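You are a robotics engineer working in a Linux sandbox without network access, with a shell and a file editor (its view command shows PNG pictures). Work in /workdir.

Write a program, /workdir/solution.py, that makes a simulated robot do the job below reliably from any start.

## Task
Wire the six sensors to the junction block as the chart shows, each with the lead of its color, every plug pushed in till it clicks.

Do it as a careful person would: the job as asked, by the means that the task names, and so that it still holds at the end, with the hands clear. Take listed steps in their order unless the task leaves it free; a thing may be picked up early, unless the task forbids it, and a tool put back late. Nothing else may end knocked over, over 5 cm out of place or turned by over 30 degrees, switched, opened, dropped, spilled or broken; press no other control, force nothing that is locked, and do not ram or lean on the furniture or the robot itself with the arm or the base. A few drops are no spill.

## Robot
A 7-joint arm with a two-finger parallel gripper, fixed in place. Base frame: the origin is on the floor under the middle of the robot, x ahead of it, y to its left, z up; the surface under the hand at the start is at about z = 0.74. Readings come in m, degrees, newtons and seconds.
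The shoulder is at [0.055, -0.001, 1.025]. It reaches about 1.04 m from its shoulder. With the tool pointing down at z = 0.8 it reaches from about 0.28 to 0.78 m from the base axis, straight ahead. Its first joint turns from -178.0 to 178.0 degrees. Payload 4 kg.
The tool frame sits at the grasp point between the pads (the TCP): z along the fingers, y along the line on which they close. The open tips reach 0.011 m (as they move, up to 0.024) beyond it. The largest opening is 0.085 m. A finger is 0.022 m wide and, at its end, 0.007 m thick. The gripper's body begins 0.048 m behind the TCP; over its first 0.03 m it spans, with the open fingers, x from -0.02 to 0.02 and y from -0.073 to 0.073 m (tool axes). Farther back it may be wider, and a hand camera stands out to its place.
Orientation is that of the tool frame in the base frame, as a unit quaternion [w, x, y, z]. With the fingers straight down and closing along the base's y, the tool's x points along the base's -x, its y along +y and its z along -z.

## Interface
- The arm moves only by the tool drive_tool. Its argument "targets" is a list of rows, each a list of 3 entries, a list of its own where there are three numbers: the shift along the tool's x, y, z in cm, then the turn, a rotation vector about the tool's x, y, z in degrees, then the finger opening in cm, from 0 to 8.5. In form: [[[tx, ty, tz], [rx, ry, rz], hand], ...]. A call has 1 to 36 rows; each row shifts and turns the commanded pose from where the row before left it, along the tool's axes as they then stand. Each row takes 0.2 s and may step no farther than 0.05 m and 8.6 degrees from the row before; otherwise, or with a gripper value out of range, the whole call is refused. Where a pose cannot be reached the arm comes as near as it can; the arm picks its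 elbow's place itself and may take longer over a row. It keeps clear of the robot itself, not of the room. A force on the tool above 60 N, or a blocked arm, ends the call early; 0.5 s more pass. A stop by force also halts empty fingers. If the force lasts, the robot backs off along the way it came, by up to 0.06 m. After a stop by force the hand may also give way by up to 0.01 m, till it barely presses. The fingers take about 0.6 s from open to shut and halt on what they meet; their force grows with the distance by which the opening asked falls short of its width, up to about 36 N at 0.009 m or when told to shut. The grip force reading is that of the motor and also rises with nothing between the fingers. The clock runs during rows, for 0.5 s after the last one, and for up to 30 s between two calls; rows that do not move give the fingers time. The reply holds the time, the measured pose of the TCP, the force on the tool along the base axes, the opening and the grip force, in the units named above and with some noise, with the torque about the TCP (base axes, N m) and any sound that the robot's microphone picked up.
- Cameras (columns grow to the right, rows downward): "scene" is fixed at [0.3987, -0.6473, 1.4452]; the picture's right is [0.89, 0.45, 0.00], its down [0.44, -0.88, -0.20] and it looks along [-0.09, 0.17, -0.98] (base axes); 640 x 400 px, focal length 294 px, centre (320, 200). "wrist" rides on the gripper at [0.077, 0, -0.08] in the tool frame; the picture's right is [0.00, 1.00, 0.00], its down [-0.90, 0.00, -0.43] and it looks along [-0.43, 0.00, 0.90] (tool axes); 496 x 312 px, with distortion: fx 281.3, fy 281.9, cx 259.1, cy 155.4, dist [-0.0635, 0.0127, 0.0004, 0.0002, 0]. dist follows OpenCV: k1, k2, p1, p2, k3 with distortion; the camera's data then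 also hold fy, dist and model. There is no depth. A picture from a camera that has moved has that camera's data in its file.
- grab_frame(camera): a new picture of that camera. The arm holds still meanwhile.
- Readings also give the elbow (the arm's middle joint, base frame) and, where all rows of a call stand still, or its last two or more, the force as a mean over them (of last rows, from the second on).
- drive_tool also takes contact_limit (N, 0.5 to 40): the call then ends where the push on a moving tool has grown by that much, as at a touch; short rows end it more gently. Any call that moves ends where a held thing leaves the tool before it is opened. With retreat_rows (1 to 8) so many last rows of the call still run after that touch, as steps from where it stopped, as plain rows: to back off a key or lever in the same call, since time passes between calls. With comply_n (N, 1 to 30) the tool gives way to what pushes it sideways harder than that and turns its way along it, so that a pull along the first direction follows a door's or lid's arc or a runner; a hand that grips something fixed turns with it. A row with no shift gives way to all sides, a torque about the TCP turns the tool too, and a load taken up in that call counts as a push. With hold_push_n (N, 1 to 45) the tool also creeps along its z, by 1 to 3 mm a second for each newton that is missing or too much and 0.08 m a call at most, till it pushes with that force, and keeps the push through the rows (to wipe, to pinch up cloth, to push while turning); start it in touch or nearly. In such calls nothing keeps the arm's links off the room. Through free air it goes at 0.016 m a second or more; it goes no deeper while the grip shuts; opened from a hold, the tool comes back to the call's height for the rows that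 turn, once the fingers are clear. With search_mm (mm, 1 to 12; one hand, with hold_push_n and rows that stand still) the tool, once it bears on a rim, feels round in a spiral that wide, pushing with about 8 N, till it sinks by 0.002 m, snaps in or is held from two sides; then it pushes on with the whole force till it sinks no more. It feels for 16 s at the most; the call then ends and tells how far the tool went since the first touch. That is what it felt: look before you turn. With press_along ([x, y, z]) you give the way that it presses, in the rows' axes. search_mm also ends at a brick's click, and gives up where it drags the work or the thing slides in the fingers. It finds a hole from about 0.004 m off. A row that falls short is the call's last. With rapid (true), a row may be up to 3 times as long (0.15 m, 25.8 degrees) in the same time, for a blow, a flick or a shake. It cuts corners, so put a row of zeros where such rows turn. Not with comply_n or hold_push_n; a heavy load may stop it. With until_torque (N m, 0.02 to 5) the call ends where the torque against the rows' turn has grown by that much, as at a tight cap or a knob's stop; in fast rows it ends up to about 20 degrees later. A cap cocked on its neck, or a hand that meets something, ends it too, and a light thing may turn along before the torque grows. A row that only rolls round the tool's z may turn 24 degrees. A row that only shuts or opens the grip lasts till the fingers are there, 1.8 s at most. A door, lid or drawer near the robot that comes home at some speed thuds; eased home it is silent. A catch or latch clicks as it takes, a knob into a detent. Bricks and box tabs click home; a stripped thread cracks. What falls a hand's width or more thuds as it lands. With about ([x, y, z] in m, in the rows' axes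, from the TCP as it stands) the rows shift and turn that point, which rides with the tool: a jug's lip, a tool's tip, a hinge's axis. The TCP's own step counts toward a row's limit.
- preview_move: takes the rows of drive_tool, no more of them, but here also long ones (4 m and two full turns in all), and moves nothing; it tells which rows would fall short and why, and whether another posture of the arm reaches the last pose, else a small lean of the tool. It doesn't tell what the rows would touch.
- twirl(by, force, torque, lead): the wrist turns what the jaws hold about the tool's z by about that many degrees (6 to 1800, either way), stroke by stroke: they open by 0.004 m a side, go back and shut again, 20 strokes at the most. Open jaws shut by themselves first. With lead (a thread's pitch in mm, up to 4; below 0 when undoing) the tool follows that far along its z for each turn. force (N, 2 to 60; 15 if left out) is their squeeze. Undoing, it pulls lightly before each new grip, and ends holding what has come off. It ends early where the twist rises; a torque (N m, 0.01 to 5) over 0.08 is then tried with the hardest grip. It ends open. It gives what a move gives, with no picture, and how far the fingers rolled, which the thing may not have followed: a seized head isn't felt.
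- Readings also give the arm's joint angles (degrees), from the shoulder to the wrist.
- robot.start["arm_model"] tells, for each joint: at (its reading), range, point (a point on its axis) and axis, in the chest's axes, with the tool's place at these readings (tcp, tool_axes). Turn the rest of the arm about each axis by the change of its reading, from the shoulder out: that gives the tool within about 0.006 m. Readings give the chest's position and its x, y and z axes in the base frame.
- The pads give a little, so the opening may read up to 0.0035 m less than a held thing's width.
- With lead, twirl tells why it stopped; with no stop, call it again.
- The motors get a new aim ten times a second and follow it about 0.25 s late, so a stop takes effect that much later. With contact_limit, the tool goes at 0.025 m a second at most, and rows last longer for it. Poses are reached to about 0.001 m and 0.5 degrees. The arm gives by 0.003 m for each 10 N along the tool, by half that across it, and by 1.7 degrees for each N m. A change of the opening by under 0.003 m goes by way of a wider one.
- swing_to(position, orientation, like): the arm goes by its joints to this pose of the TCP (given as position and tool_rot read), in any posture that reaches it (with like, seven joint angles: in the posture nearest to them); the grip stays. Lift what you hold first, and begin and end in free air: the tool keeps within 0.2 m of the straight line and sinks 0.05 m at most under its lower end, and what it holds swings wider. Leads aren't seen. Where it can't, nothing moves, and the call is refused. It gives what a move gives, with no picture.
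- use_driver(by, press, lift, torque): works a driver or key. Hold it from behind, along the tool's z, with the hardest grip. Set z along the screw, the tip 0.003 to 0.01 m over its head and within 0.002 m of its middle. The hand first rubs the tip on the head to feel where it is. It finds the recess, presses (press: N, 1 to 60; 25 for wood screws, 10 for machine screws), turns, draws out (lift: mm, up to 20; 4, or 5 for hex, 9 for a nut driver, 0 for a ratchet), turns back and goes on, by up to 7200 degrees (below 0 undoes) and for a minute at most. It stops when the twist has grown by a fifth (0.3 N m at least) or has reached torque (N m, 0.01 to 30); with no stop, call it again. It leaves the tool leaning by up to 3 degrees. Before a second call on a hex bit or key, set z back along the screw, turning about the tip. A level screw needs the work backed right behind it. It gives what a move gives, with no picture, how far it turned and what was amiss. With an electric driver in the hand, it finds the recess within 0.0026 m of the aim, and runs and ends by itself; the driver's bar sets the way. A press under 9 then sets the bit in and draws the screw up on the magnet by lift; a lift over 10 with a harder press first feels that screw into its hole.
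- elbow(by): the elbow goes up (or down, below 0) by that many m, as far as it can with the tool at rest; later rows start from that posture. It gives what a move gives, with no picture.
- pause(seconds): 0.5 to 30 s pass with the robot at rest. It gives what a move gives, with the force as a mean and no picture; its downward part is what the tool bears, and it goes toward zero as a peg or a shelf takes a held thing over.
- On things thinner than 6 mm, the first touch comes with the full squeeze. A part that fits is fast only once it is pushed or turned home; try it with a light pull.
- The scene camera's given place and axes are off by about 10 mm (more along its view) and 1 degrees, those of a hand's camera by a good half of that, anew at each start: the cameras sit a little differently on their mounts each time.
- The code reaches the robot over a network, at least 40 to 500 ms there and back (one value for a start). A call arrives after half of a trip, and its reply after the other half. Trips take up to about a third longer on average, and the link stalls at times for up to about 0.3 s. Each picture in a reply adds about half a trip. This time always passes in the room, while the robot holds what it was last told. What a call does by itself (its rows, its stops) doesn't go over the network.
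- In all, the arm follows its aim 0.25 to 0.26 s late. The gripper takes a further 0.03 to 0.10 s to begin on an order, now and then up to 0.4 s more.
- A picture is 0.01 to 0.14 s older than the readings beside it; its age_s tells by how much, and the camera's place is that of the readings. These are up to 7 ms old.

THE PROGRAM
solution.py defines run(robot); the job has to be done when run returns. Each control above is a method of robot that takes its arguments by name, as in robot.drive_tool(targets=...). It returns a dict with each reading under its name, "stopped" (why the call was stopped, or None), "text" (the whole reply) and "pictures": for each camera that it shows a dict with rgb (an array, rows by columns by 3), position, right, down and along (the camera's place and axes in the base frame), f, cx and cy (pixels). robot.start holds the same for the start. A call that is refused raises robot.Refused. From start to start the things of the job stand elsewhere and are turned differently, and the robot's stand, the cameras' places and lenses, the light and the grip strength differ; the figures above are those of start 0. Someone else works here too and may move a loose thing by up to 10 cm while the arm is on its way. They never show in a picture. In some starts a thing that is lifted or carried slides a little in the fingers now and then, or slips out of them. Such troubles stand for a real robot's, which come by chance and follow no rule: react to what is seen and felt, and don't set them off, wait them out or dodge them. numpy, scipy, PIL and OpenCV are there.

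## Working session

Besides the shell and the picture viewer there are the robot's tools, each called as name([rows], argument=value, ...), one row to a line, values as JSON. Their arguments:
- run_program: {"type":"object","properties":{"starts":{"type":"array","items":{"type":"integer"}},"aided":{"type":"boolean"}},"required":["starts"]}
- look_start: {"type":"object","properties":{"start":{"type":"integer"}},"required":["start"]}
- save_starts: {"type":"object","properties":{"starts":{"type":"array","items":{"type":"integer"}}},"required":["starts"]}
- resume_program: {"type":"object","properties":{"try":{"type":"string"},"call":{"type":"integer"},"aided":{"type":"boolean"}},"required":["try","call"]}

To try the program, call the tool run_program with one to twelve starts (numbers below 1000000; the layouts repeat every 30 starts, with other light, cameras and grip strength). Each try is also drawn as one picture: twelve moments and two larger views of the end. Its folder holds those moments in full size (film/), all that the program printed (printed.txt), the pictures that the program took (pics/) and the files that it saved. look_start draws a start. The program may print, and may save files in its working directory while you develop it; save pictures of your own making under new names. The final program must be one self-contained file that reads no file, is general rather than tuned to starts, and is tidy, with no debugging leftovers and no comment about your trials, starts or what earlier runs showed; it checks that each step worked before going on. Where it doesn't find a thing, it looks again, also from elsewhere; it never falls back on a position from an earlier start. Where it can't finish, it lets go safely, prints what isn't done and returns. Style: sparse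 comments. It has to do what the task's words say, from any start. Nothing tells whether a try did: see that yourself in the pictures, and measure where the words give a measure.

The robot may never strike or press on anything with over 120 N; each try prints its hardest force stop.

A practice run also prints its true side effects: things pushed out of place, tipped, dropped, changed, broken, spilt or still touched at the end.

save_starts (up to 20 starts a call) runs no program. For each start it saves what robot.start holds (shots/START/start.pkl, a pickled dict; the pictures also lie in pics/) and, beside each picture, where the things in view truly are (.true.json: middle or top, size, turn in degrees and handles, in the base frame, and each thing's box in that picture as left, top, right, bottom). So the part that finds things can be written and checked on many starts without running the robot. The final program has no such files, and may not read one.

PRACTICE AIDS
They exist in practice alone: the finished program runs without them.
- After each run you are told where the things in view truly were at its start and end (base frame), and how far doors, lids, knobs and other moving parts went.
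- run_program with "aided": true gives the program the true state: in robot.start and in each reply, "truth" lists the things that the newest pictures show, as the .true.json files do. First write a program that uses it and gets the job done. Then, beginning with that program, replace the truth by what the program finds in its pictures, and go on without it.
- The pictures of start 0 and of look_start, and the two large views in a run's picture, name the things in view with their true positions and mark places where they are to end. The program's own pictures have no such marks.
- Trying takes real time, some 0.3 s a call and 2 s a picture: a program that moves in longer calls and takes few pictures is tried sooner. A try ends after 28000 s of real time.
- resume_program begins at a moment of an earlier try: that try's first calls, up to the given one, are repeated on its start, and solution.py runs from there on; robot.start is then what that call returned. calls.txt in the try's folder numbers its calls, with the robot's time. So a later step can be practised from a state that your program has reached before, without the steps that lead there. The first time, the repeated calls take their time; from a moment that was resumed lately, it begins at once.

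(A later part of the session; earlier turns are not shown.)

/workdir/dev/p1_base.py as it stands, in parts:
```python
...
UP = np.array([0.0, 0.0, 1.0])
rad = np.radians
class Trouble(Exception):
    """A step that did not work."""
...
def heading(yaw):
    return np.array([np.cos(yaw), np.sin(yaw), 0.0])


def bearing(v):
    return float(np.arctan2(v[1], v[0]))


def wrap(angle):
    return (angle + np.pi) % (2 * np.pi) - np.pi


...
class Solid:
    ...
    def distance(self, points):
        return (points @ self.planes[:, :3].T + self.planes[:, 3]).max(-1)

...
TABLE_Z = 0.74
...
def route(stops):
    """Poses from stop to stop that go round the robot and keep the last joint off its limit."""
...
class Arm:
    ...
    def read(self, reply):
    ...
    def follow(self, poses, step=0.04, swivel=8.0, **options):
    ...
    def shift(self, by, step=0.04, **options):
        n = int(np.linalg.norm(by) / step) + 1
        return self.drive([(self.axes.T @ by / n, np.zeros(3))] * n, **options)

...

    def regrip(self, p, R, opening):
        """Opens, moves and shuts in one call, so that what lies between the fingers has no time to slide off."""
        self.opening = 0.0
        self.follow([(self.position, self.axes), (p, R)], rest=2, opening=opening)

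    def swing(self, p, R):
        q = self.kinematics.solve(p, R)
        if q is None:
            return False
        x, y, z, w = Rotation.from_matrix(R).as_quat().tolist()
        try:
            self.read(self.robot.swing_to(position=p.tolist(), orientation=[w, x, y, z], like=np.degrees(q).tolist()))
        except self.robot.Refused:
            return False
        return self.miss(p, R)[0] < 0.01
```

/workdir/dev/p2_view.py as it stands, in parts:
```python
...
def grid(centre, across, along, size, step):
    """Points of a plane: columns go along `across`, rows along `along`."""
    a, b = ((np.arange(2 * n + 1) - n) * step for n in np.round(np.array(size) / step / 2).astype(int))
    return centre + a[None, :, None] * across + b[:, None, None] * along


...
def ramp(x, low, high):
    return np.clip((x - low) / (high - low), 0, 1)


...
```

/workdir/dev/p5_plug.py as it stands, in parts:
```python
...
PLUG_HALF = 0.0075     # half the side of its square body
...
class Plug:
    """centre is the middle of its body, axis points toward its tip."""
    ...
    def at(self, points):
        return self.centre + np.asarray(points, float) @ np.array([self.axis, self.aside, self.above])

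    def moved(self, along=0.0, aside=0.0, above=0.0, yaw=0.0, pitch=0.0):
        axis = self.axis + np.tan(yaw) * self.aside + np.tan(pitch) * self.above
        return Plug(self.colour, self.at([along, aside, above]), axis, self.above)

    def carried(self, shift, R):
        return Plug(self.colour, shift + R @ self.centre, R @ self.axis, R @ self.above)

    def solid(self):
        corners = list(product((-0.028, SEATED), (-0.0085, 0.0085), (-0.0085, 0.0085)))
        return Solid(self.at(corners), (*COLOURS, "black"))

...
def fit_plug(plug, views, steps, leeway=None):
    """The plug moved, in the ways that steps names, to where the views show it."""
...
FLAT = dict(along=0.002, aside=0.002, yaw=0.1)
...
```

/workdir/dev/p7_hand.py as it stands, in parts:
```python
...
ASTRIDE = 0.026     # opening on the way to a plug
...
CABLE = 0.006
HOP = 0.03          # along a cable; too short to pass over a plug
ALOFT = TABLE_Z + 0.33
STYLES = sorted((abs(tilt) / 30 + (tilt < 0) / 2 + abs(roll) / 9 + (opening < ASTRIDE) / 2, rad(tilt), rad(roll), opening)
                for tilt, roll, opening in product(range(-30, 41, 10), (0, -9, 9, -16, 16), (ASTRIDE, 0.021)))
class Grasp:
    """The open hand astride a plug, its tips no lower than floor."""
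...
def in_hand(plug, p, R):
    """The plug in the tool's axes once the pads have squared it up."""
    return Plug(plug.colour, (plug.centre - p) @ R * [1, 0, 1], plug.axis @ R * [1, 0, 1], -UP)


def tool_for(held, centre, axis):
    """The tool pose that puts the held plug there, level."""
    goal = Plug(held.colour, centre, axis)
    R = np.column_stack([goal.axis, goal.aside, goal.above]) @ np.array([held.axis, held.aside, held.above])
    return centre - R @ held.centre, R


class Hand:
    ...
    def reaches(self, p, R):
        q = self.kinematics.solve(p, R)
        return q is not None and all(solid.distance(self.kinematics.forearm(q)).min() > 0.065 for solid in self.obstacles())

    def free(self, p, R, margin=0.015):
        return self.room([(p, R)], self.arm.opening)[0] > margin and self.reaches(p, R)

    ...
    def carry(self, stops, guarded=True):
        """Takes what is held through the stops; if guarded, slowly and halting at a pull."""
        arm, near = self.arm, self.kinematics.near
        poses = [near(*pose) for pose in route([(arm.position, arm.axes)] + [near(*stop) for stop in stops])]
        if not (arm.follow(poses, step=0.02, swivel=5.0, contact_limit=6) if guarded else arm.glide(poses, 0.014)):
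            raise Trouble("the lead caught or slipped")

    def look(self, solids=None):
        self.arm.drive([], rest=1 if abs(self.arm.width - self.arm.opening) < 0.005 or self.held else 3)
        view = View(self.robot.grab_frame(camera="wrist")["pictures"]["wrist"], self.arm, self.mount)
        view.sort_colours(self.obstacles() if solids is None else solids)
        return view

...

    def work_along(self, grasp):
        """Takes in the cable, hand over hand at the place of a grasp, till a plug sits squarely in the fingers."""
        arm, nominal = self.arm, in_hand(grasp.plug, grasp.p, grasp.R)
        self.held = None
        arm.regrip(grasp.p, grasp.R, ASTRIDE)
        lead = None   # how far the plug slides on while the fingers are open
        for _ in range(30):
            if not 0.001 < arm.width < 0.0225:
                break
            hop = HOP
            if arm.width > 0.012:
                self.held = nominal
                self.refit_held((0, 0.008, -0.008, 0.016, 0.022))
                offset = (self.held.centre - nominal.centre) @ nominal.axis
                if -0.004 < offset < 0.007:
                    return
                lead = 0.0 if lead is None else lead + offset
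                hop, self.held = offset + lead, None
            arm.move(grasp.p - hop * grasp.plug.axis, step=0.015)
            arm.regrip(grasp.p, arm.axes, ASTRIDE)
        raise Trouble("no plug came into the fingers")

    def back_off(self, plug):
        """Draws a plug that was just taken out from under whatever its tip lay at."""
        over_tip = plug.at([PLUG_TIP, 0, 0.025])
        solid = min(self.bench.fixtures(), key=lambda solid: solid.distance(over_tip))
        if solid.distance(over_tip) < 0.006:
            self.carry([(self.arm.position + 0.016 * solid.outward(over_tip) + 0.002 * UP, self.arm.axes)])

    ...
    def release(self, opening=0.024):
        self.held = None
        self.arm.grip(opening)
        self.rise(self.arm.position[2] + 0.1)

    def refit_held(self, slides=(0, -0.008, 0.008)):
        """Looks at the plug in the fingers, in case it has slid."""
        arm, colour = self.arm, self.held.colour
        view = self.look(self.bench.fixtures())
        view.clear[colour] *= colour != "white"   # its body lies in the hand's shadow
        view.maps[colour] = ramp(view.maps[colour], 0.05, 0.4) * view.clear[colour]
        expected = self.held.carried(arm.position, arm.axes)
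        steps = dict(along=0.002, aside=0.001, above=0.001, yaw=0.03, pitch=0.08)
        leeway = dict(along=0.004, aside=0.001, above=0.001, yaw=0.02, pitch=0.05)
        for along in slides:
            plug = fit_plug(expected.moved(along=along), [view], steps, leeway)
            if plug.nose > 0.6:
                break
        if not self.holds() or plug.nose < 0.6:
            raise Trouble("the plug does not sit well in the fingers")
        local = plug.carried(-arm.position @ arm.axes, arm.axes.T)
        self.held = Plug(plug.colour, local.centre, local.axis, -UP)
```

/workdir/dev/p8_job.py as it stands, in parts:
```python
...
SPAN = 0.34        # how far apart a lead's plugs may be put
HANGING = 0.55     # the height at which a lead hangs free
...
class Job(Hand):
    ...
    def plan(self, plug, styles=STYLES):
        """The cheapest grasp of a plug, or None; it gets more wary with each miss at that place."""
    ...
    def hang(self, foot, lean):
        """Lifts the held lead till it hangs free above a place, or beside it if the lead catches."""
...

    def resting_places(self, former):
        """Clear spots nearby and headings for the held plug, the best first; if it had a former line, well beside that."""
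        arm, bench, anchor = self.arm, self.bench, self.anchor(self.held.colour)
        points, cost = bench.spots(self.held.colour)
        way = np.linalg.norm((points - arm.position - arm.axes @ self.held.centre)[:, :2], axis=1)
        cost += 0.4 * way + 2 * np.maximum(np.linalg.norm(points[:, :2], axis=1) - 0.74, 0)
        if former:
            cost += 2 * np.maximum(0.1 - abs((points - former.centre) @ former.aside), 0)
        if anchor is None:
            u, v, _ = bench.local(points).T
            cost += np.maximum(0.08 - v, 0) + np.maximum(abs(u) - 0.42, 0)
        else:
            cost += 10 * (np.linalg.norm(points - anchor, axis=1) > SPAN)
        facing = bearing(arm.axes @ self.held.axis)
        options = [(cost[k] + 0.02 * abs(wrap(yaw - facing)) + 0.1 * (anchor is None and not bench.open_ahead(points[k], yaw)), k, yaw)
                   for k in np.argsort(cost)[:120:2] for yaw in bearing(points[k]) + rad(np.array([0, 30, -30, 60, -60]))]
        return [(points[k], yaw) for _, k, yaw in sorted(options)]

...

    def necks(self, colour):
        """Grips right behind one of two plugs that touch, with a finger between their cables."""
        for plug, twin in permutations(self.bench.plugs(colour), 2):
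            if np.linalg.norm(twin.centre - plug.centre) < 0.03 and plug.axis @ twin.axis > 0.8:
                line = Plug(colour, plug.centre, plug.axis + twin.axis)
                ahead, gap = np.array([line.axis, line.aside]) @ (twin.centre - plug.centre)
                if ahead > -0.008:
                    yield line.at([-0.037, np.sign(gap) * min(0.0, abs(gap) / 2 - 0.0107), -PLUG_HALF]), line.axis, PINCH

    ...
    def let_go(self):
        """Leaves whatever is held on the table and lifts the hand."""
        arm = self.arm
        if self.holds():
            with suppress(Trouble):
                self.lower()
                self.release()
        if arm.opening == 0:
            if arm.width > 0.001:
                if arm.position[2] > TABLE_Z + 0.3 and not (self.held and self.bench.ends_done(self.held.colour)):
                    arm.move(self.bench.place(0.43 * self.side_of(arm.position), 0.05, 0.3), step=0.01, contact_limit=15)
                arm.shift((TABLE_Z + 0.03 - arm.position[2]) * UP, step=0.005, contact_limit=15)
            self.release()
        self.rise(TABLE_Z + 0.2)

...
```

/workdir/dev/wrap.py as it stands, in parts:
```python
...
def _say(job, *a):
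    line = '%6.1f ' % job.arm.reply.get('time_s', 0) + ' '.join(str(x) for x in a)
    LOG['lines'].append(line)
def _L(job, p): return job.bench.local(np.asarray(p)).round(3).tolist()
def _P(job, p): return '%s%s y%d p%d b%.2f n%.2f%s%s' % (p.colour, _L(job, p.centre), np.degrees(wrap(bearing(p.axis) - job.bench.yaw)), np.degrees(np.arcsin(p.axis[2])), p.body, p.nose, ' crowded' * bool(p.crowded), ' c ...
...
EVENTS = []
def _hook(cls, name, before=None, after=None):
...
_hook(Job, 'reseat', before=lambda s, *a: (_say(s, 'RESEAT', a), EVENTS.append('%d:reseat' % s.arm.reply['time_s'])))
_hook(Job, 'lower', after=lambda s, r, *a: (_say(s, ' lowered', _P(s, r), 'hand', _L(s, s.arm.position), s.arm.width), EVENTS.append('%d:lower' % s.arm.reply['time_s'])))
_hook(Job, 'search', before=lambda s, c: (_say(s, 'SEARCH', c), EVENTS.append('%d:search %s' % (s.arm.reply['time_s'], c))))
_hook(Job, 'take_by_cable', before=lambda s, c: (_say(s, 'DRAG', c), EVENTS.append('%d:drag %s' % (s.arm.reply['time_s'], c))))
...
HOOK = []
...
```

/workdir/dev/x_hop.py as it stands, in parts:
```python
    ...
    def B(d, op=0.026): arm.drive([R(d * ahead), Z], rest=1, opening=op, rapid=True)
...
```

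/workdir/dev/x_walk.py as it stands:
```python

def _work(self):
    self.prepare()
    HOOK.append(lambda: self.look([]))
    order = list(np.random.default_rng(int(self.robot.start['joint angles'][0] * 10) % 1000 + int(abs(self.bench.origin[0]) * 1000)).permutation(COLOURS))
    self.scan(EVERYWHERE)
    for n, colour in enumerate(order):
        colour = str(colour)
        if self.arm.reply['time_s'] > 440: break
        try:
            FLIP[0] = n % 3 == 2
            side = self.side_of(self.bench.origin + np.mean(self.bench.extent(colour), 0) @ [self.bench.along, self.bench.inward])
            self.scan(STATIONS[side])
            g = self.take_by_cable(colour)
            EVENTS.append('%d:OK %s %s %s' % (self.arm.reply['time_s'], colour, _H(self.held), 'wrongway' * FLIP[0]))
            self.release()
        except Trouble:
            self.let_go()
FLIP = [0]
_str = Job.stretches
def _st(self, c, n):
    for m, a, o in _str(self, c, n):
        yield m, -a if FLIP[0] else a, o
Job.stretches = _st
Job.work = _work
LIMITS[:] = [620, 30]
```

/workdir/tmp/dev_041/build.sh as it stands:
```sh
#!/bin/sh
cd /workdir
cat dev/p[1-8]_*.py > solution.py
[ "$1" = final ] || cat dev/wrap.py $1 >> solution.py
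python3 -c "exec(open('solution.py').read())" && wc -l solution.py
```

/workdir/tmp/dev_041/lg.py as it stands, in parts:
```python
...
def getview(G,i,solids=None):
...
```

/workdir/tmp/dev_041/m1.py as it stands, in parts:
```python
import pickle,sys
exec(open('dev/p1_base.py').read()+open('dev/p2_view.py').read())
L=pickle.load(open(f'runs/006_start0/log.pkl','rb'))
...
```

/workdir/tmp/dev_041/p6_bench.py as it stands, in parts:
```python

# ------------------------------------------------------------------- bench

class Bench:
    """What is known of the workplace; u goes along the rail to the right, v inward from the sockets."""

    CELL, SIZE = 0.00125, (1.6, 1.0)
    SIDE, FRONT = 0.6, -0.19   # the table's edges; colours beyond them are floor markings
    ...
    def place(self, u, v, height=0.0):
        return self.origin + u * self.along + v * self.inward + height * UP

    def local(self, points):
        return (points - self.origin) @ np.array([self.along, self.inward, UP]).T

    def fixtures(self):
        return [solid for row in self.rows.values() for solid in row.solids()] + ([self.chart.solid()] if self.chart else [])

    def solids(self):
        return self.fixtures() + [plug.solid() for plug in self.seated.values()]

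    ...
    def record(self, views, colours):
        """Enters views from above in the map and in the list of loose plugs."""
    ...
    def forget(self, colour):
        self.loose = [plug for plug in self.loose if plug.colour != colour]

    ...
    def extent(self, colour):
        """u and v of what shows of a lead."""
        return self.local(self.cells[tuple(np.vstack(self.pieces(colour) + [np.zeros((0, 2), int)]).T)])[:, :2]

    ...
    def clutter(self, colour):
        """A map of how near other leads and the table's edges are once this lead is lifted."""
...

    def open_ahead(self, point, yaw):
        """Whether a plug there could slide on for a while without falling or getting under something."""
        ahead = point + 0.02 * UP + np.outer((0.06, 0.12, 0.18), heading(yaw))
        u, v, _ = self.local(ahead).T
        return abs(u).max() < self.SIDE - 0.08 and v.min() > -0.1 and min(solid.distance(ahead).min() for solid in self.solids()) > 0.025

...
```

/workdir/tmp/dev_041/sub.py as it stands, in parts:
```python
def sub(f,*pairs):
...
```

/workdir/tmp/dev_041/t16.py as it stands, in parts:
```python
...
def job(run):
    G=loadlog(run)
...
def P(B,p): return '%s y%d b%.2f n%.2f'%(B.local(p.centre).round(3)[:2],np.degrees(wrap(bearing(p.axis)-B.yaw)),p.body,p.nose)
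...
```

```bash
cd /workdir; cat dev/p2_view.py | sed -n 1,170p; cat dev/show.sh dev/sub.py dev/lg.py dev/tops.py dev/t22.py
```

```text
# ------------------------------------------------------------------ camera

CAMERA_IN_TOOL = np.array([0.077, 0.0, -0.08])
CAMERA_LEAN = rad(25.45)
CAMERA_AXES = turn([0, -CAMERA_LEAN, 0]) @ turn([0, 0, np.pi / 2])


class View:
    """A picture of the hand camera with its pose, set right by the mount's error."""

    def __init__(self, picture, arm, mount):
        self.rgb = np.asarray(picture["rgb"])
        self.opening = arm.width
        u, _, vt = np.linalg.svd(np.column_stack([picture["right"], picture["down"], picture["along"]]))
        self.given_axes = u @ vt
        self.tcp, self.tool = arm.position, self.given_axes @ CAMERA_AXES.T
        self.focal = np.array([picture["f"], picture.get("fy", picture["f"])])
        self.centre = np.array([picture["cx"], picture["cy"]])
        self.dist = np.array(picture.get("dist", np.zeros(5)), float)
        self.correct(mount)

    def correct(self, mount):
        self.position = self.tcp + self.tool @ (CAMERA_IN_TOOL + mount[:3])
        self.axes = self.given_axes @ turn(mount[3:6])

    def project(self, points):
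        q = (np.asarray(points) - self.position) @ self.axes
        depth = np.maximum(q[..., 2], 1e-3)
        x, y = np.clip(q[..., 0] / depth, -1.6, 1.6), np.clip(q[..., 1] / depth, -1.6, 1.6)
        k1, k2, p1, p2, k3 = self.dist
        r2 = x * x + y * y
        gain = 1 + r2 * (k1 + r2 * (k2 + r2 * k3))
        u = x * gain + 2 * p1 * x * y + p2 * (r2 + 2 * x * x)
        v = y * gain + p1 * (r2 + 2 * y * y) + 2 * p2 * x * y
        return np.stack([u, v], -1) * self.focal + self.centre

    def rays(self, pixels):
        K = np.array([[self.focal[0], 0, self.centre[0]], [0, self.focal[1], self.centre[1]], [0, 0, 1]])
        pixels = np.asarray(pixels, float)
        xy = cv2.undistortPoints(pixels.reshape(-1, 1, 2), K, self.dist).reshape(pixels.shape)
        return np.concatenate([xy, np.ones(xy.shape[:-1] + (1,))], -1) @ self.axes.T

    def on_level(self, pixels, z):
        rays = self.rays(pixels)
        return self.position + rays * (z - self.position[2]) / rays[..., 2:]

    def sample(self, image, points, border=0):
        uv = self.project(points).astype(np.float32)
        return cv2.remap(image, uv[..., 0], uv[..., 1], cv2.INTER_LINEAR, borderValue=(border,) * 3)

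    def unhidden(self):
        """1 where the picture shows the room and not the fingers."""
        mask = np.ones(self.rgb.shape[:2], np.float32)
        for side, sections in product((-1, 1), (slice(0, 3), slice(2, 5))):
            self.blank(mask, self.tcp + finger(self.opening, side)[sections].reshape(-1, 3) @ self.tool.T)
        return cv2.erode(mask, np.ones((7, 7)))

    def sort_colours(self, solids=()):
        """Maps each tint, leaving out the fingers and the known things that look like it."""
        unhidden = self.unhidden()
        self.clear = {name: unhidden.copy() for name in (*COLOURS, "black", "table")}
        for solid in solids:
            mask = np.ones_like(unhidden)
            self.blank(mask, solid.corners)
            for name in (*solid.looks, "table"):
                self.clear[name] *= cv2.erode(mask, np.ones((3, 3)))
        maps = tints(self.rgb, table_colour(self.rgb[self.clear["table"] > 0] if self.clear["table"].any() else self.rgb[0]))
        self.maps = {name: image * self.clear[name] for name, image in maps.items()}

    def frames(self, points):
        uv = self.project(points)
        return bool(np.all((uv > 0) & (uv < self.rgb.shape[1::-1])))

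    def shows(self, points):
        return self.sample(self.clear["table"], np.reshape(points, (1, -1, 3))).min() > 0.99

    def blank(self, mask, corners):
        """Clears a convex thing's outline in the mask."""
        steps = np.linspace(0, 1, 7)[:, None, None, None]
        points = (corners[:, None] * steps + corners[None] * (1 - steps)).reshape(-1, 3)
        points = points[(points - self.position) @ self.axes[:, 2] > 0.01]
        if len(points) > 2:
            cv2.fillConvexPoly(mask, cv2.convexHull(np.round(self.project(points)).astype(np.int32)), 0)


def grid(centre, across, along, size, step):
    """Points of a plane: columns go along `across`, rows along `along`."""
    a, b = ((np.arange(2 * n + 1) - n) * step for n in np.round(np.array(size) / step / 2).astype(int))
    return centre + a[None, :, None] * across + b[:, None, None] * along


def pose_to_see(point, yaw, tilt, distance, above=rad(8)):
    """The tool pose that has the point a little above the middle of the picture."""
    R = tool_axes(yaw, tilt)
    lean = CAMERA_LEAN - above
    return point - R @ (CAMERA_IN_TOOL + distance * np.array([-np.sin(lean), 0, np.cos(lean)])), R


def peak(score):
    """Column, row (to a fraction, from the middle) and height of the highest point."""
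    i, j = np.unravel_index(np.argmax(score), score.shape)
    place = []
    for line, k in ((score[i], j), (score[:, j], i)):
        shift = 0.0
        if 0 < k < len(line) - 1:
            shift = 0.5 * (line[k + 1] - line[k - 1]) / max(2 * line[k] - line[k - 1] - line[k + 1], 1e-9)
        place.append(k + shift - (len(line) - 1) / 2)
    return place[0], place[1], float(score[i, j])


def correlate(channels, seen, patterns, mask, least=0.6):
    """Normalised correlation of a pattern with the seen part of a picture, at every place."""
    def total(image, kernel):
        return cv2.filter2D(image.astype(np.float32), -1, kernel.astype(np.float32), borderType=cv2.BORDER_CONSTANT)

    count = np.maximum(total(seen, mask), 1.0)
    both = spread = contrast = 0
    for image, pattern in zip(channels, patterns):
        a, b = total(image * seen, mask), total(seen, pattern * mask)
        both = both + total(image * seen, pattern * mask) - a * b / count
        spread = spread + total(image * image * seen, mask) - a * a / count
        contrast = contrast + total(seen, pattern * pattern * mask) - b * b / count
    score = both / np.sqrt((np.maximum(spread, 0) + 1e-3 * count) * np.maximum(contrast, 1e-3))
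    share = count / mask.sum()
    return np.where(share > least, score * share ** 0.25, -1.0)


# ----------------------------------------------------------------- colours

HUES = {"red": (-25, 11, 0.77), "orange": (11, 36, 1.1), "yellow": (36, 75, 1.0),
        "green": (100, 175, 0.58), "blue": (195, 255, 0.84)}   # from, to (degrees), usual chroma
COLOURS = (*HUES, "white")


def ramp(x, low, high):
    return np.clip((x - low) / (high - low), 0, 1)


def tints(rgb, grey):
    """For each colour, black and bare table, how much each pixel looks like it beside the given grey."""
    image = rgb.astype(np.float32) / grey.astype(np.float32)
    top, bottom = image.max(2), image.min(2)
    hue = (cv2.cvtColor(image / 8, cv2.COLOR_RGB2HSV)[..., 0] + 60) % 360 - 60
    saturation = (top - bottom) / np.maximum(top, 0.5)
    vivid = ramp(saturation, 0.15, 0.4)
    maps = {name: vivid * ramp(top - bottom, 0.15 * chroma, 0.7 * chroma) * ramp(hue, low - 3, low + 3) * ramp(hue, high + 3, high - 3)
            for name, (low, high, chroma) in HUES.items()}
    plain = np.where((vivid > 0.3) | (top < 0.6), 1.0, bottom)
    around = cv2.medianBlur(np.clip(100 * plain, 80, 255).astype(np.uint8), 61) / np.float32(100)
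    maps["white"] = ramp(bottom / around, 1.05, 1.35) * (1 - vivid)
    maps["black"] = ramp(top / np.minimum(around, 1), 0.75, 0.25)
    maps["table"] = ramp(saturation, 0.2, 0.1) * ramp(top, 0.4, 0.55) * (1 - maps["white"])
    return maps


def table_colour(pixels):
    """The usual shade among the light and weakly coloured pixels."""
    pixels = pixels.astype(np.float32)
    top, bottom = pixels.max(1), pixels.min(1)
    plain = pixels[(bottom > 0.62 * top) & (top > 0.5 * np.percentile(top, 75))]
    return np.maximum(np.median(plain if len(plain) else pixels, 0), 1)
#!/bin/sh
# run from to
grep -v -e '   view' -e ' scan ' -e 'drive {.contact_limit.: [4-9]}' -e 'hold_push' runs/$1/log.txt | awk -v a=$2 -v b=$3 '$1>=a && $1<=b' | cut -c1-${4:-135}
def sub(f,*pairs):
    s=open(f'/workdir/dev/{f}').read()
    for a,b in zip(pairs[::2],pairs[1::2]):
        if isinstance(a,tuple):
            i=s.index(a[0]); j=s.index(a[1],i+1) if a[1] else len(s); s=s[:i]+b+s[j:]
        else:
            assert s.count(a)==1,(f,a,s.count(a)); s=s.replace(a,b)
    open(f'/workdir/dev/{f}','w').write(s)
from env import *
def loadlog(run):
    G=pickle.load(open(f'runs/{run}/log.pkl','rb'))
    rows=[Row('S',[0,0,0],0),Row('X',[0,0,0],0)]; [r.set(v) for r,v in zip(rows,G['rows'])]
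    G['bench']=Bench(rows,Chart(*G['chart'])); return G
def getview(G,i,solids=None):
    tag,t,d,held,seated=G['views'][i][:5]; v=View.__new__(View); v.time=t; v.__dict__.update(d); v.rgb=cv2.imdecode(d['rgb'],1)
    B=G['bench']; B.seated={}
    for c,k in seated:
        row=B.rows[k]; B.seated[c,k]=Plug(c,row.sockets[G['wiring'][c][k=='X']]-SEATED*row.inward,row.inward)
    v.sort_colours(B.solids() if solids is None else solids)
    h=None
    if held: h=Plug.__new__(Plug); h.__dict__.update(held)
    return v,h
if __name__=='__main__':
    G=pickle.load(open(f'runs/{sys.argv[1]}/log.pkl','rb')); ims=[]
    idx=[i for i,x in enumerate(G['views']) if sys.argv[2] in x[0]][:12] if not sys.argv[2].isdigit() else map(int,sys.argv[2:])
    for i in idx:
        im=cv2.imdecode(G['views'][i][2]['rgb'],1); cv2.putText(im,'%d %s'%(i,G['views'][i][0][:14]),(5,16),0,0.5,(255,0,255),2); ims.append(im)
    montage(ims,min(3,len(ims)))
# run,u,v,size,t : the last view at or before t
from top import *
ims=[];L={}
for spec in sys.argv[1:]:
    run,u0,v0,size,t=spec.split(','); G=L.setdefault(run,None) or loadlog(run); L[run]=G; u0,v0,size,t=map(float,(u0,v0,size,t)); P=G['bench'].place(u0,v0); best=None
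    for i,x in enumerate(G['views']):
        v=View.__new__(View); v.__dict__.update(x[2]); uv=v.project(P)
        if x[1]<=t+0.1 and 20<uv[0]<476 and 0<uv[1]<290 and (P-v.position)@v.axes[:,2]>0.05 and 'chart' not in x[0]: best=i
    ims.append(top(G,best,u0,v0,size))
montage(ims,5)
from t16 import *
import time
for spec in sys.argv[1:]:
    run,col,*idx=spec.split(',')
    G,J=job(run); B=J.bench
    B.record([getview(G,int(i))[0] for i in idx],[col]); t=time.time()
    try:
        p,R,o=J.hold_for(col); r=(B.local(p).round(3), round(np.degrees(wrap(bearing(R[:,0])-B.yaw))), round(np.degrees(np.arcsin(R[2,0]))), o)
    except Trouble as e: r=e
    print(spec,[P(B,p) for p in B.loose],[B.local(h).round(3)[:2] for h in B.heads(col)],'peril',B.peril(col),r,round(time.time()-t,1))
```

```bash
cd /workdir; cp -r dev tmp/dev_045 2>/dev/null; cd dev; python3 - <<'EOF'
from sub import sub
sub('p1_base.py',
("    def regrip(", "    def swing("),
'''    def regrip(self, p, R, opening):
        """Opens, darts to a pose and shuts in one call, so that what lies between the fingers has no time to slide off."""
        self.opening = 0.0
        self.follow([(self.position, self.axes), (p, R)], step=0.1, swivel=24.0, rest=1, opening=opening, rapid=True)

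''')
sub('p6_bench.py',
("    def open_ahead(", None),
'''    def lanes(self, colour):
        """Starts and headings of straight lanes on the table, and how little room each offers."""
        starts = grid(self.place(0, 0.02), self.along, self.inward, (1.08, 0.32), 0.02).reshape(-1, 3)
        ways = np.array([heading(self.yaw + rad(yaw)) for yaw in range(-90, 91, 15)])
        starts, ways = np.repeat(starts, len(ways), 0), np.tile(ways, (len(starts), 1))
        points = starts[:, None] + ways[:, None] * np.linspace(-0.16, LANE + 0.08, 11)[:, None]
        room = np.min([solid.distance(points + 0.03 * UP) for solid in self.solids()], 0)
        return starts, ways, (self.read(self.clutter(colour), points) + 4 * np.maximum(0.07 - room, 0)).mean(1)
''',
'''# ------------------------------------------------------------------- bench

''', '''# ------------------------------------------------------------------- bench

LANE = 0.16   # how far the hand works its way along a cable at a time


''')
sub('p7_hand.py',
"HOP = 0.03          # along a cable; too short to pass over a plug",
"HOP = 0.046         # along a cable; too short to pass over a plug",
("    def work_along(", "    def back_off("),
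'''    def plug_at_hand(self, here):
        """The plug that lies in the fingers, or else at the end of the cable just before them, or None."""
        arm = self.arm
        if arm.width > 0.012:
            self.refit_held((0, 0.008, -0.008, 0.016, 0.022))
            return self.held.carried(arm.position, arm.axes)
        view = self.look_at_held()
        plugs = [fit_plug(here.moved(along=along), [view], FLAT, dict(aside=0.004, yaw=0.1)) for along in (0.022, 0.03, 0.038, 0.046)]
        return max((plug for plug in plugs if plug.nose > 0.6 and (plug.body > 0.6 or plug.colour == "white")
                    and abs((plug.at([-0.03, 0, 0]) - here.centre) @ here.aside) < 0.005), key=lambda plug: plug.fit, default=None)

    def work_along(self, grasp):
        """Goes hand over hand along a cable on the table till a plug sits squarely in the fingers; gives that grasp, or None."""
        arm, start = self.arm, grasp.plug
        here, lead = start, 0.008   # how far the plug slides on while the fingers are open
        for hops in range(8):
            plug = self.plug_at_hand(here)
            offset = (plug.centre - here.centre) @ here.axis if plug else HOP
            if hops and -0.005 < offset < 0.009:
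                return grasp
            lead = np.clip(lead + 0.7 * offset, 0, 0.02) if hops and offset < 0.02 else lead
            goal = plug.moved(along=lead) if plug else here.moved(along=HOP)
            here = Plug(start.colour, [*goal.centre[:2], start.centre[2]], goal.axis * [1, 1, 0])
            grasp = Grasp(here, grasp.style, TABLE_Z + 0.001)
            if np.linalg.norm(here.centre - start.centre) > LANE + 0.03 * bool(plug) or not self.free(grasp.p, grasp.R, 0.003):
                break
            arm.regrip(grasp.p, grasp.R, ASTRIDE)
            self.held = in_hand(here, arm.position, arm.axes)
            if not 0.001 < arm.width < 0.0225:
                raise Trouble("the lead got away")
        return None

''',
("    def refit_held(", "        expected = self.held.carried"),
'''    def look_at_held(self):
        colour, view = self.held.colour, self.look(self.bench.fixtures())
        view.clear[colour] *= colour != "white"   # its body lies in the hand's shadow
        view.maps[colour] = ramp(view.maps[colour], 0.05, 0.4) * view.clear[colour]
        return view

    def refit_held(self, slides=(0, -0.008, 0.008)):
        """Looks at the plug in the fingers, in case it has slid."""
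        arm, view = self.arm, self.look_at_held()
''')
sub('p8_job.py',
("    def resting_places(", "    def necks("),
'''    def lanes(self):
        """The held plug as it would lie at the start of each lane, the best first."""
        colour, anchor = self.held.colour, self.anchor(self.held.colour)
        starts, ways, cost = self.bench.lanes(colour)
        cost += 0.1 * np.linalg.norm((starts - self.arm.position)[:, :2], axis=1)
        cost += 2 * np.maximum(np.linalg.norm((starts + LANE * ways)[:, :2], axis=1) - 0.8, 0)
        cost += np.maximum(0.5 - np.sum(ways * starts, 1) / np.linalg.norm(starts[:, :2], axis=1), 0)
        if anchor is not None:
            cost += 10 * (np.linalg.norm(starts - anchor, axis=1) > SPAN)
        return [Plug(colour, starts[k] + PLUG_HALF * UP, ways[k]) for k in np.argsort(cost)[:400:2]]

    def lower(self, plug, height):
        """Brings the held plug down to lie like this one, from behind at this height; tells whether there was a way."""
        arm = self.arm
        p, R = tool_for(self.held, plug.centre + 0.001 * UP, plug.axis)
        behind = p - 0.3 * height * plug.axis + height * UP
        stops = [(arm.position + max(0.0, min(behind[2], ALOFT) - arm.position[2]) * UP, arm.axes), (behind, R),
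                 (p - 0.05 * plug.axis + 0.04 * UP, R), (p + 0.008 * UP, R)]
        if not self.free(p, R) or not self.reaches(p + 0.1 * UP, R) or self.room(route(stops), arm.width).min() < 0.01:
            return False
        self.carry(stops[:2])
        self.carry(stops[2:], guarded=False)
        arm.shift(p - arm.position, step=0.004, contact_limit=4)
        return True

    def take_anew(self, former):
        """Lays the held plug or cable in a clear lane and takes a square hold of the plug there; gives that grasp."""
        self.missed[former.colour] = []
        self.bench.forget(former.colour)
        for _ in range(4):
            self.hang(former.centre, 0.0)
            for plug in self.lanes():
                end = self.plan(plug.moved(along=LANE), [style for style in STYLES if style[2:] == (0, ASTRIDE)])
                if end and end.direct and self.lower(plug, 0.46):
                    break
            else:
                break
            grasp, former = self.work_along(Grasp(plug, end.style, TABLE_Z)), plug
            if grasp:
                return grasp
        raise Trouble("no plug came into the fingers")

''',
'''                self.lower()
                self.release()
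''','''                if any(self.lower(plug, 0.14) for plug in self.lanes()):
                    self.release()
''')
sub('wrap.py',
("_hook(Job, 'lower'", "_hook(Job, 'search'"),
'''_hook(Job, 'lower', after=lambda s, r, p, h: r and (_say(s, ' lowered', _P(s, p), 'hand', _L(s, s.arm.position), s.arm.width), EVENTS.append('%d:lower' % s.arm.reply['time_s'])))
_hook(Job, 'plug_at_hand', after=lambda s, r, here: _say(s, '  at hand', r and (((r.centre - here.centre) @ np.array([here.axis, here.aside]).T * 1000).round(1), 'yaw', round(np.degrees(wrap(bearing(r.axis) - bearing(here.axis)))), 'b%.2f n%.2f' % (r.body, r.nose))))
''')
sub('x_walk.py', "    HOOK.append(lambda: self.look([]))\n", "", "> 440", "> 330", "[620, 30]", "[470, 30]", "n % 3 == 2", "n == 1 and order[0] in ('red', 'blue')")
EOF
cd ..; dev/build.sh dev/x_walk.py; cat dev/t16.py | head -30
```

```text
1957 solution.py
from lg import *
def job(run):
    G=loadlog(run)
    class FR: start=pickle.load(open(f'shots/{int(run.split("start")[1])%30}/start.pkl','rb'))
    J=Job(FR); J.bench=G['bench']; J.wiring=G['wiring']; J.mount=G['mount']; return G,J
def P(B,p): return '%s y%d b%.2f n%.2f'%(B.local(p.centre).round(3)[:2],np.degrees(wrap(bearing(p.axis)-B.yaw)),p.body,p.nose)
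def Gs(g): return g and 'flip%d tilt%d roll%d op%.3f cost%.1f %s'%(g.style[1],round(np.degrees(g.style[2])),round(np.degrees(g.style[3])),g.opening,g.cost,g.direct)
if __name__=='__main__':
    G,J=job(sys.argv[1]); B=J.bench; col=sys.argv[2]
    for i in map(int,sys.argv[3:]):
        v,_=getview(G,i); ps=plugs_in(v,col,v.on_level(v.centre,TABLE_Z),2.2*(v.position[2]-TABLE_Z)); B.loose=[p.inspect(v) for p in ps]
        print(i,G['views'][i][0],[(P(B,p),Gs(J.plan(p))) for p in ps])
```

```bash
cd /workdir/dev; python3 - <<'EOF'
from sub import sub
sub('p8_job.py',
'''        behind = p - 0.3 * height * plug.axis + height * UP
        stops = [(arm.position + max(0.0, min(behind[2], ALOFT) - arm.position[2]) * UP, arm.axes), (behind, R),
                 (p - 0.05 * plug.axis + 0.04 * UP, R), (p + 0.008 * UP, R)]
''','''        stops = [(arm.position + max(0.0, p[2] + height - arm.position[2]) * UP, arm.axes), (p + height * (UP - 0.3 * plug.axis), R),
                 (p - 0.05 * plug.axis + 0.04 * UP, R), (p + 0.008 * UP, R)]
''', "self.lower(plug, 0.46)", "self.lower(plug, HANGING + 0.02)")
EOF
cat env.py; cat > t23.py <<'EOF'
from t16 import *
import time
for spec in sys.argv[1:]:
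    run,col,t=spec.split(',')
    G,J=job(run); B=J.bench
    idx=[i for i,x in enumerate(G['views']) if x[1]<=float(t) and x[0].startswith('scan')][-9:]
    B.record([getview(G,int(i))[0] for i in idx],[col]); t=time.time()
    J.held=Plug(col,[0,0,0.0185],[1,0,0],-UP); J.arm.position=B.origin+np.mean(B.extent(col),0)@[B.along,B.inward]+0.55*UP
    L=J.lanes(); n=0
    print(spec,B.local(J.arm.position).round(2),round(time.time()-t,1))
    for k,plug in enumerate(L):
        end = J.plan(plug.moved(along=LANE), [style for style in STYLES if style[2:] == (0, ASTRIDE)])
        p,R=tool_for(J.held,plug.centre,plug.axis)
        if end and end.direct and J.free(p,R) and J.reaches(p+0.1*UP,R):
            print('  ',k,P(B,plug),'tilt',round(np.degrees(end.tilt)),'r %.2f'%np.linalg.norm(end.p[:2]),round(time.time()-t,1)); n+=1
            if n>1: break
EOF
cd ..; dev/build.sh dev/x_walk.py; python3 dev/t23.py 041_start217,blue,1378 041_start224,red,1115 041_start214,red,1139 041_start239,red,1180 040_start187,white,1315 040_start207,orange,1028 036_start162,blue,938
```

```text
import glob,pickle,time,sys
sys.path.insert(0,'/workdir/dev')
from mont import *
for f in sorted(glob.glob('/workdir/dev/p[1-8]_*.py')): exec(compile(open(f).read(),f,'exec'))
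RUNS=['013_start22']+[f'014_start{s}' for s in (2,4,7,16,19,25)]
def view(r,mount): return View(r['pictures']['wrist'],r['position'],mount,r['width'])
def world(run):
    L,mount,rv=load(run)[:3]
    rows=[Row('S',[0,0,0],0),Row('X',[0,0,0],0)]; [r.set(v) for r,v in zip(rows,rv)]
    O=(rows[0].sockets.mean(0)+rows[1].sockets.mean(0))/2
    v=view([r for t,r in L if t=='chart'][0],mount); v.sort_colours(); c=chart_in(v,O,rows[0].yaw)
    return L,mount,rows,O,rows[0].solids()+rows[1].solids()+[c.solid()]
def drawplug(im,v,p,col=(255,0,255)):
    for k,c in PLUG_PARTS: cv2.polylines(im,[cv2.convexHull(np.round(v.project(p.at(c))).astype(np.int32))],True,col,1)
1956 solution.py
041_start217,blue,1378 [-0.27  0.32  0.55] 0.3
   0 [-0.4   0.14] y-29 b0.00 n0.00 tilt 10 r 0.80 0.3
   1 [-0.38  0.12] y-29 b0.00 n0.00 tilt 10 r 0.77 0.4
041_start224,red,1115 [-0.35  0.22  0.55] 0.3
   0 [-0.44  0.06] y-14 b0.00 n0.00 tilt 10 r 0.79 0.3
   1 [-0.4   0.04] y0 b0.00 n0.00 tilt 10 r 0.78 0.4
041_start214,red,1139 [-0.51  0.09  0.55] 0.3
   0 [-0.44  0.04] y-14 b0.00 n0.00 tilt 10 r 0.78 0.3
   1 [-0.44  0.06] y-14 b0.00 n0.00 tilt 10 r 0.79 0.3
041_start239,red,1180 [-0.37  0.4   0.55] 0.3
   0 [-0.38  0.06] y-14 b0.00 n0.00 tilt 10 r 0.79 0.3
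   1 [-0.4   0.04] y-14 b0.00 n0.00 tilt 10 r 0.78 0.4
040_start187,white,1315 [0.42 0.09 0.55] 0.3
   0 [0.42 0.04] y15 b0.00 n0.00 tilt 10 r 0.79 0.3
   1 [0.38 0.04] y0 b0.00 n0.00 tilt 10 r 0.80 0.4
040_start207,orange,1028 [0.49 0.15 0.55] 0.3
   0 [0.44 0.04] y14 b0.00 n0.00 tilt 20 r 0.79 0.3
   1 [0.4  0.04] y14 b0.00 n0.00 tilt 10 r 0.78 0.4
036_start162,blue,938 [-0.33  0.07  0.55] 0.2
   0 [-0.4  -0.02] y29 b0.00 n0.00 tilt 10 r 0.76 0.3
   1 [-0.36 -0.06] y45 b0.00 n0.00 tilt 0 r 0.71 0.3
```

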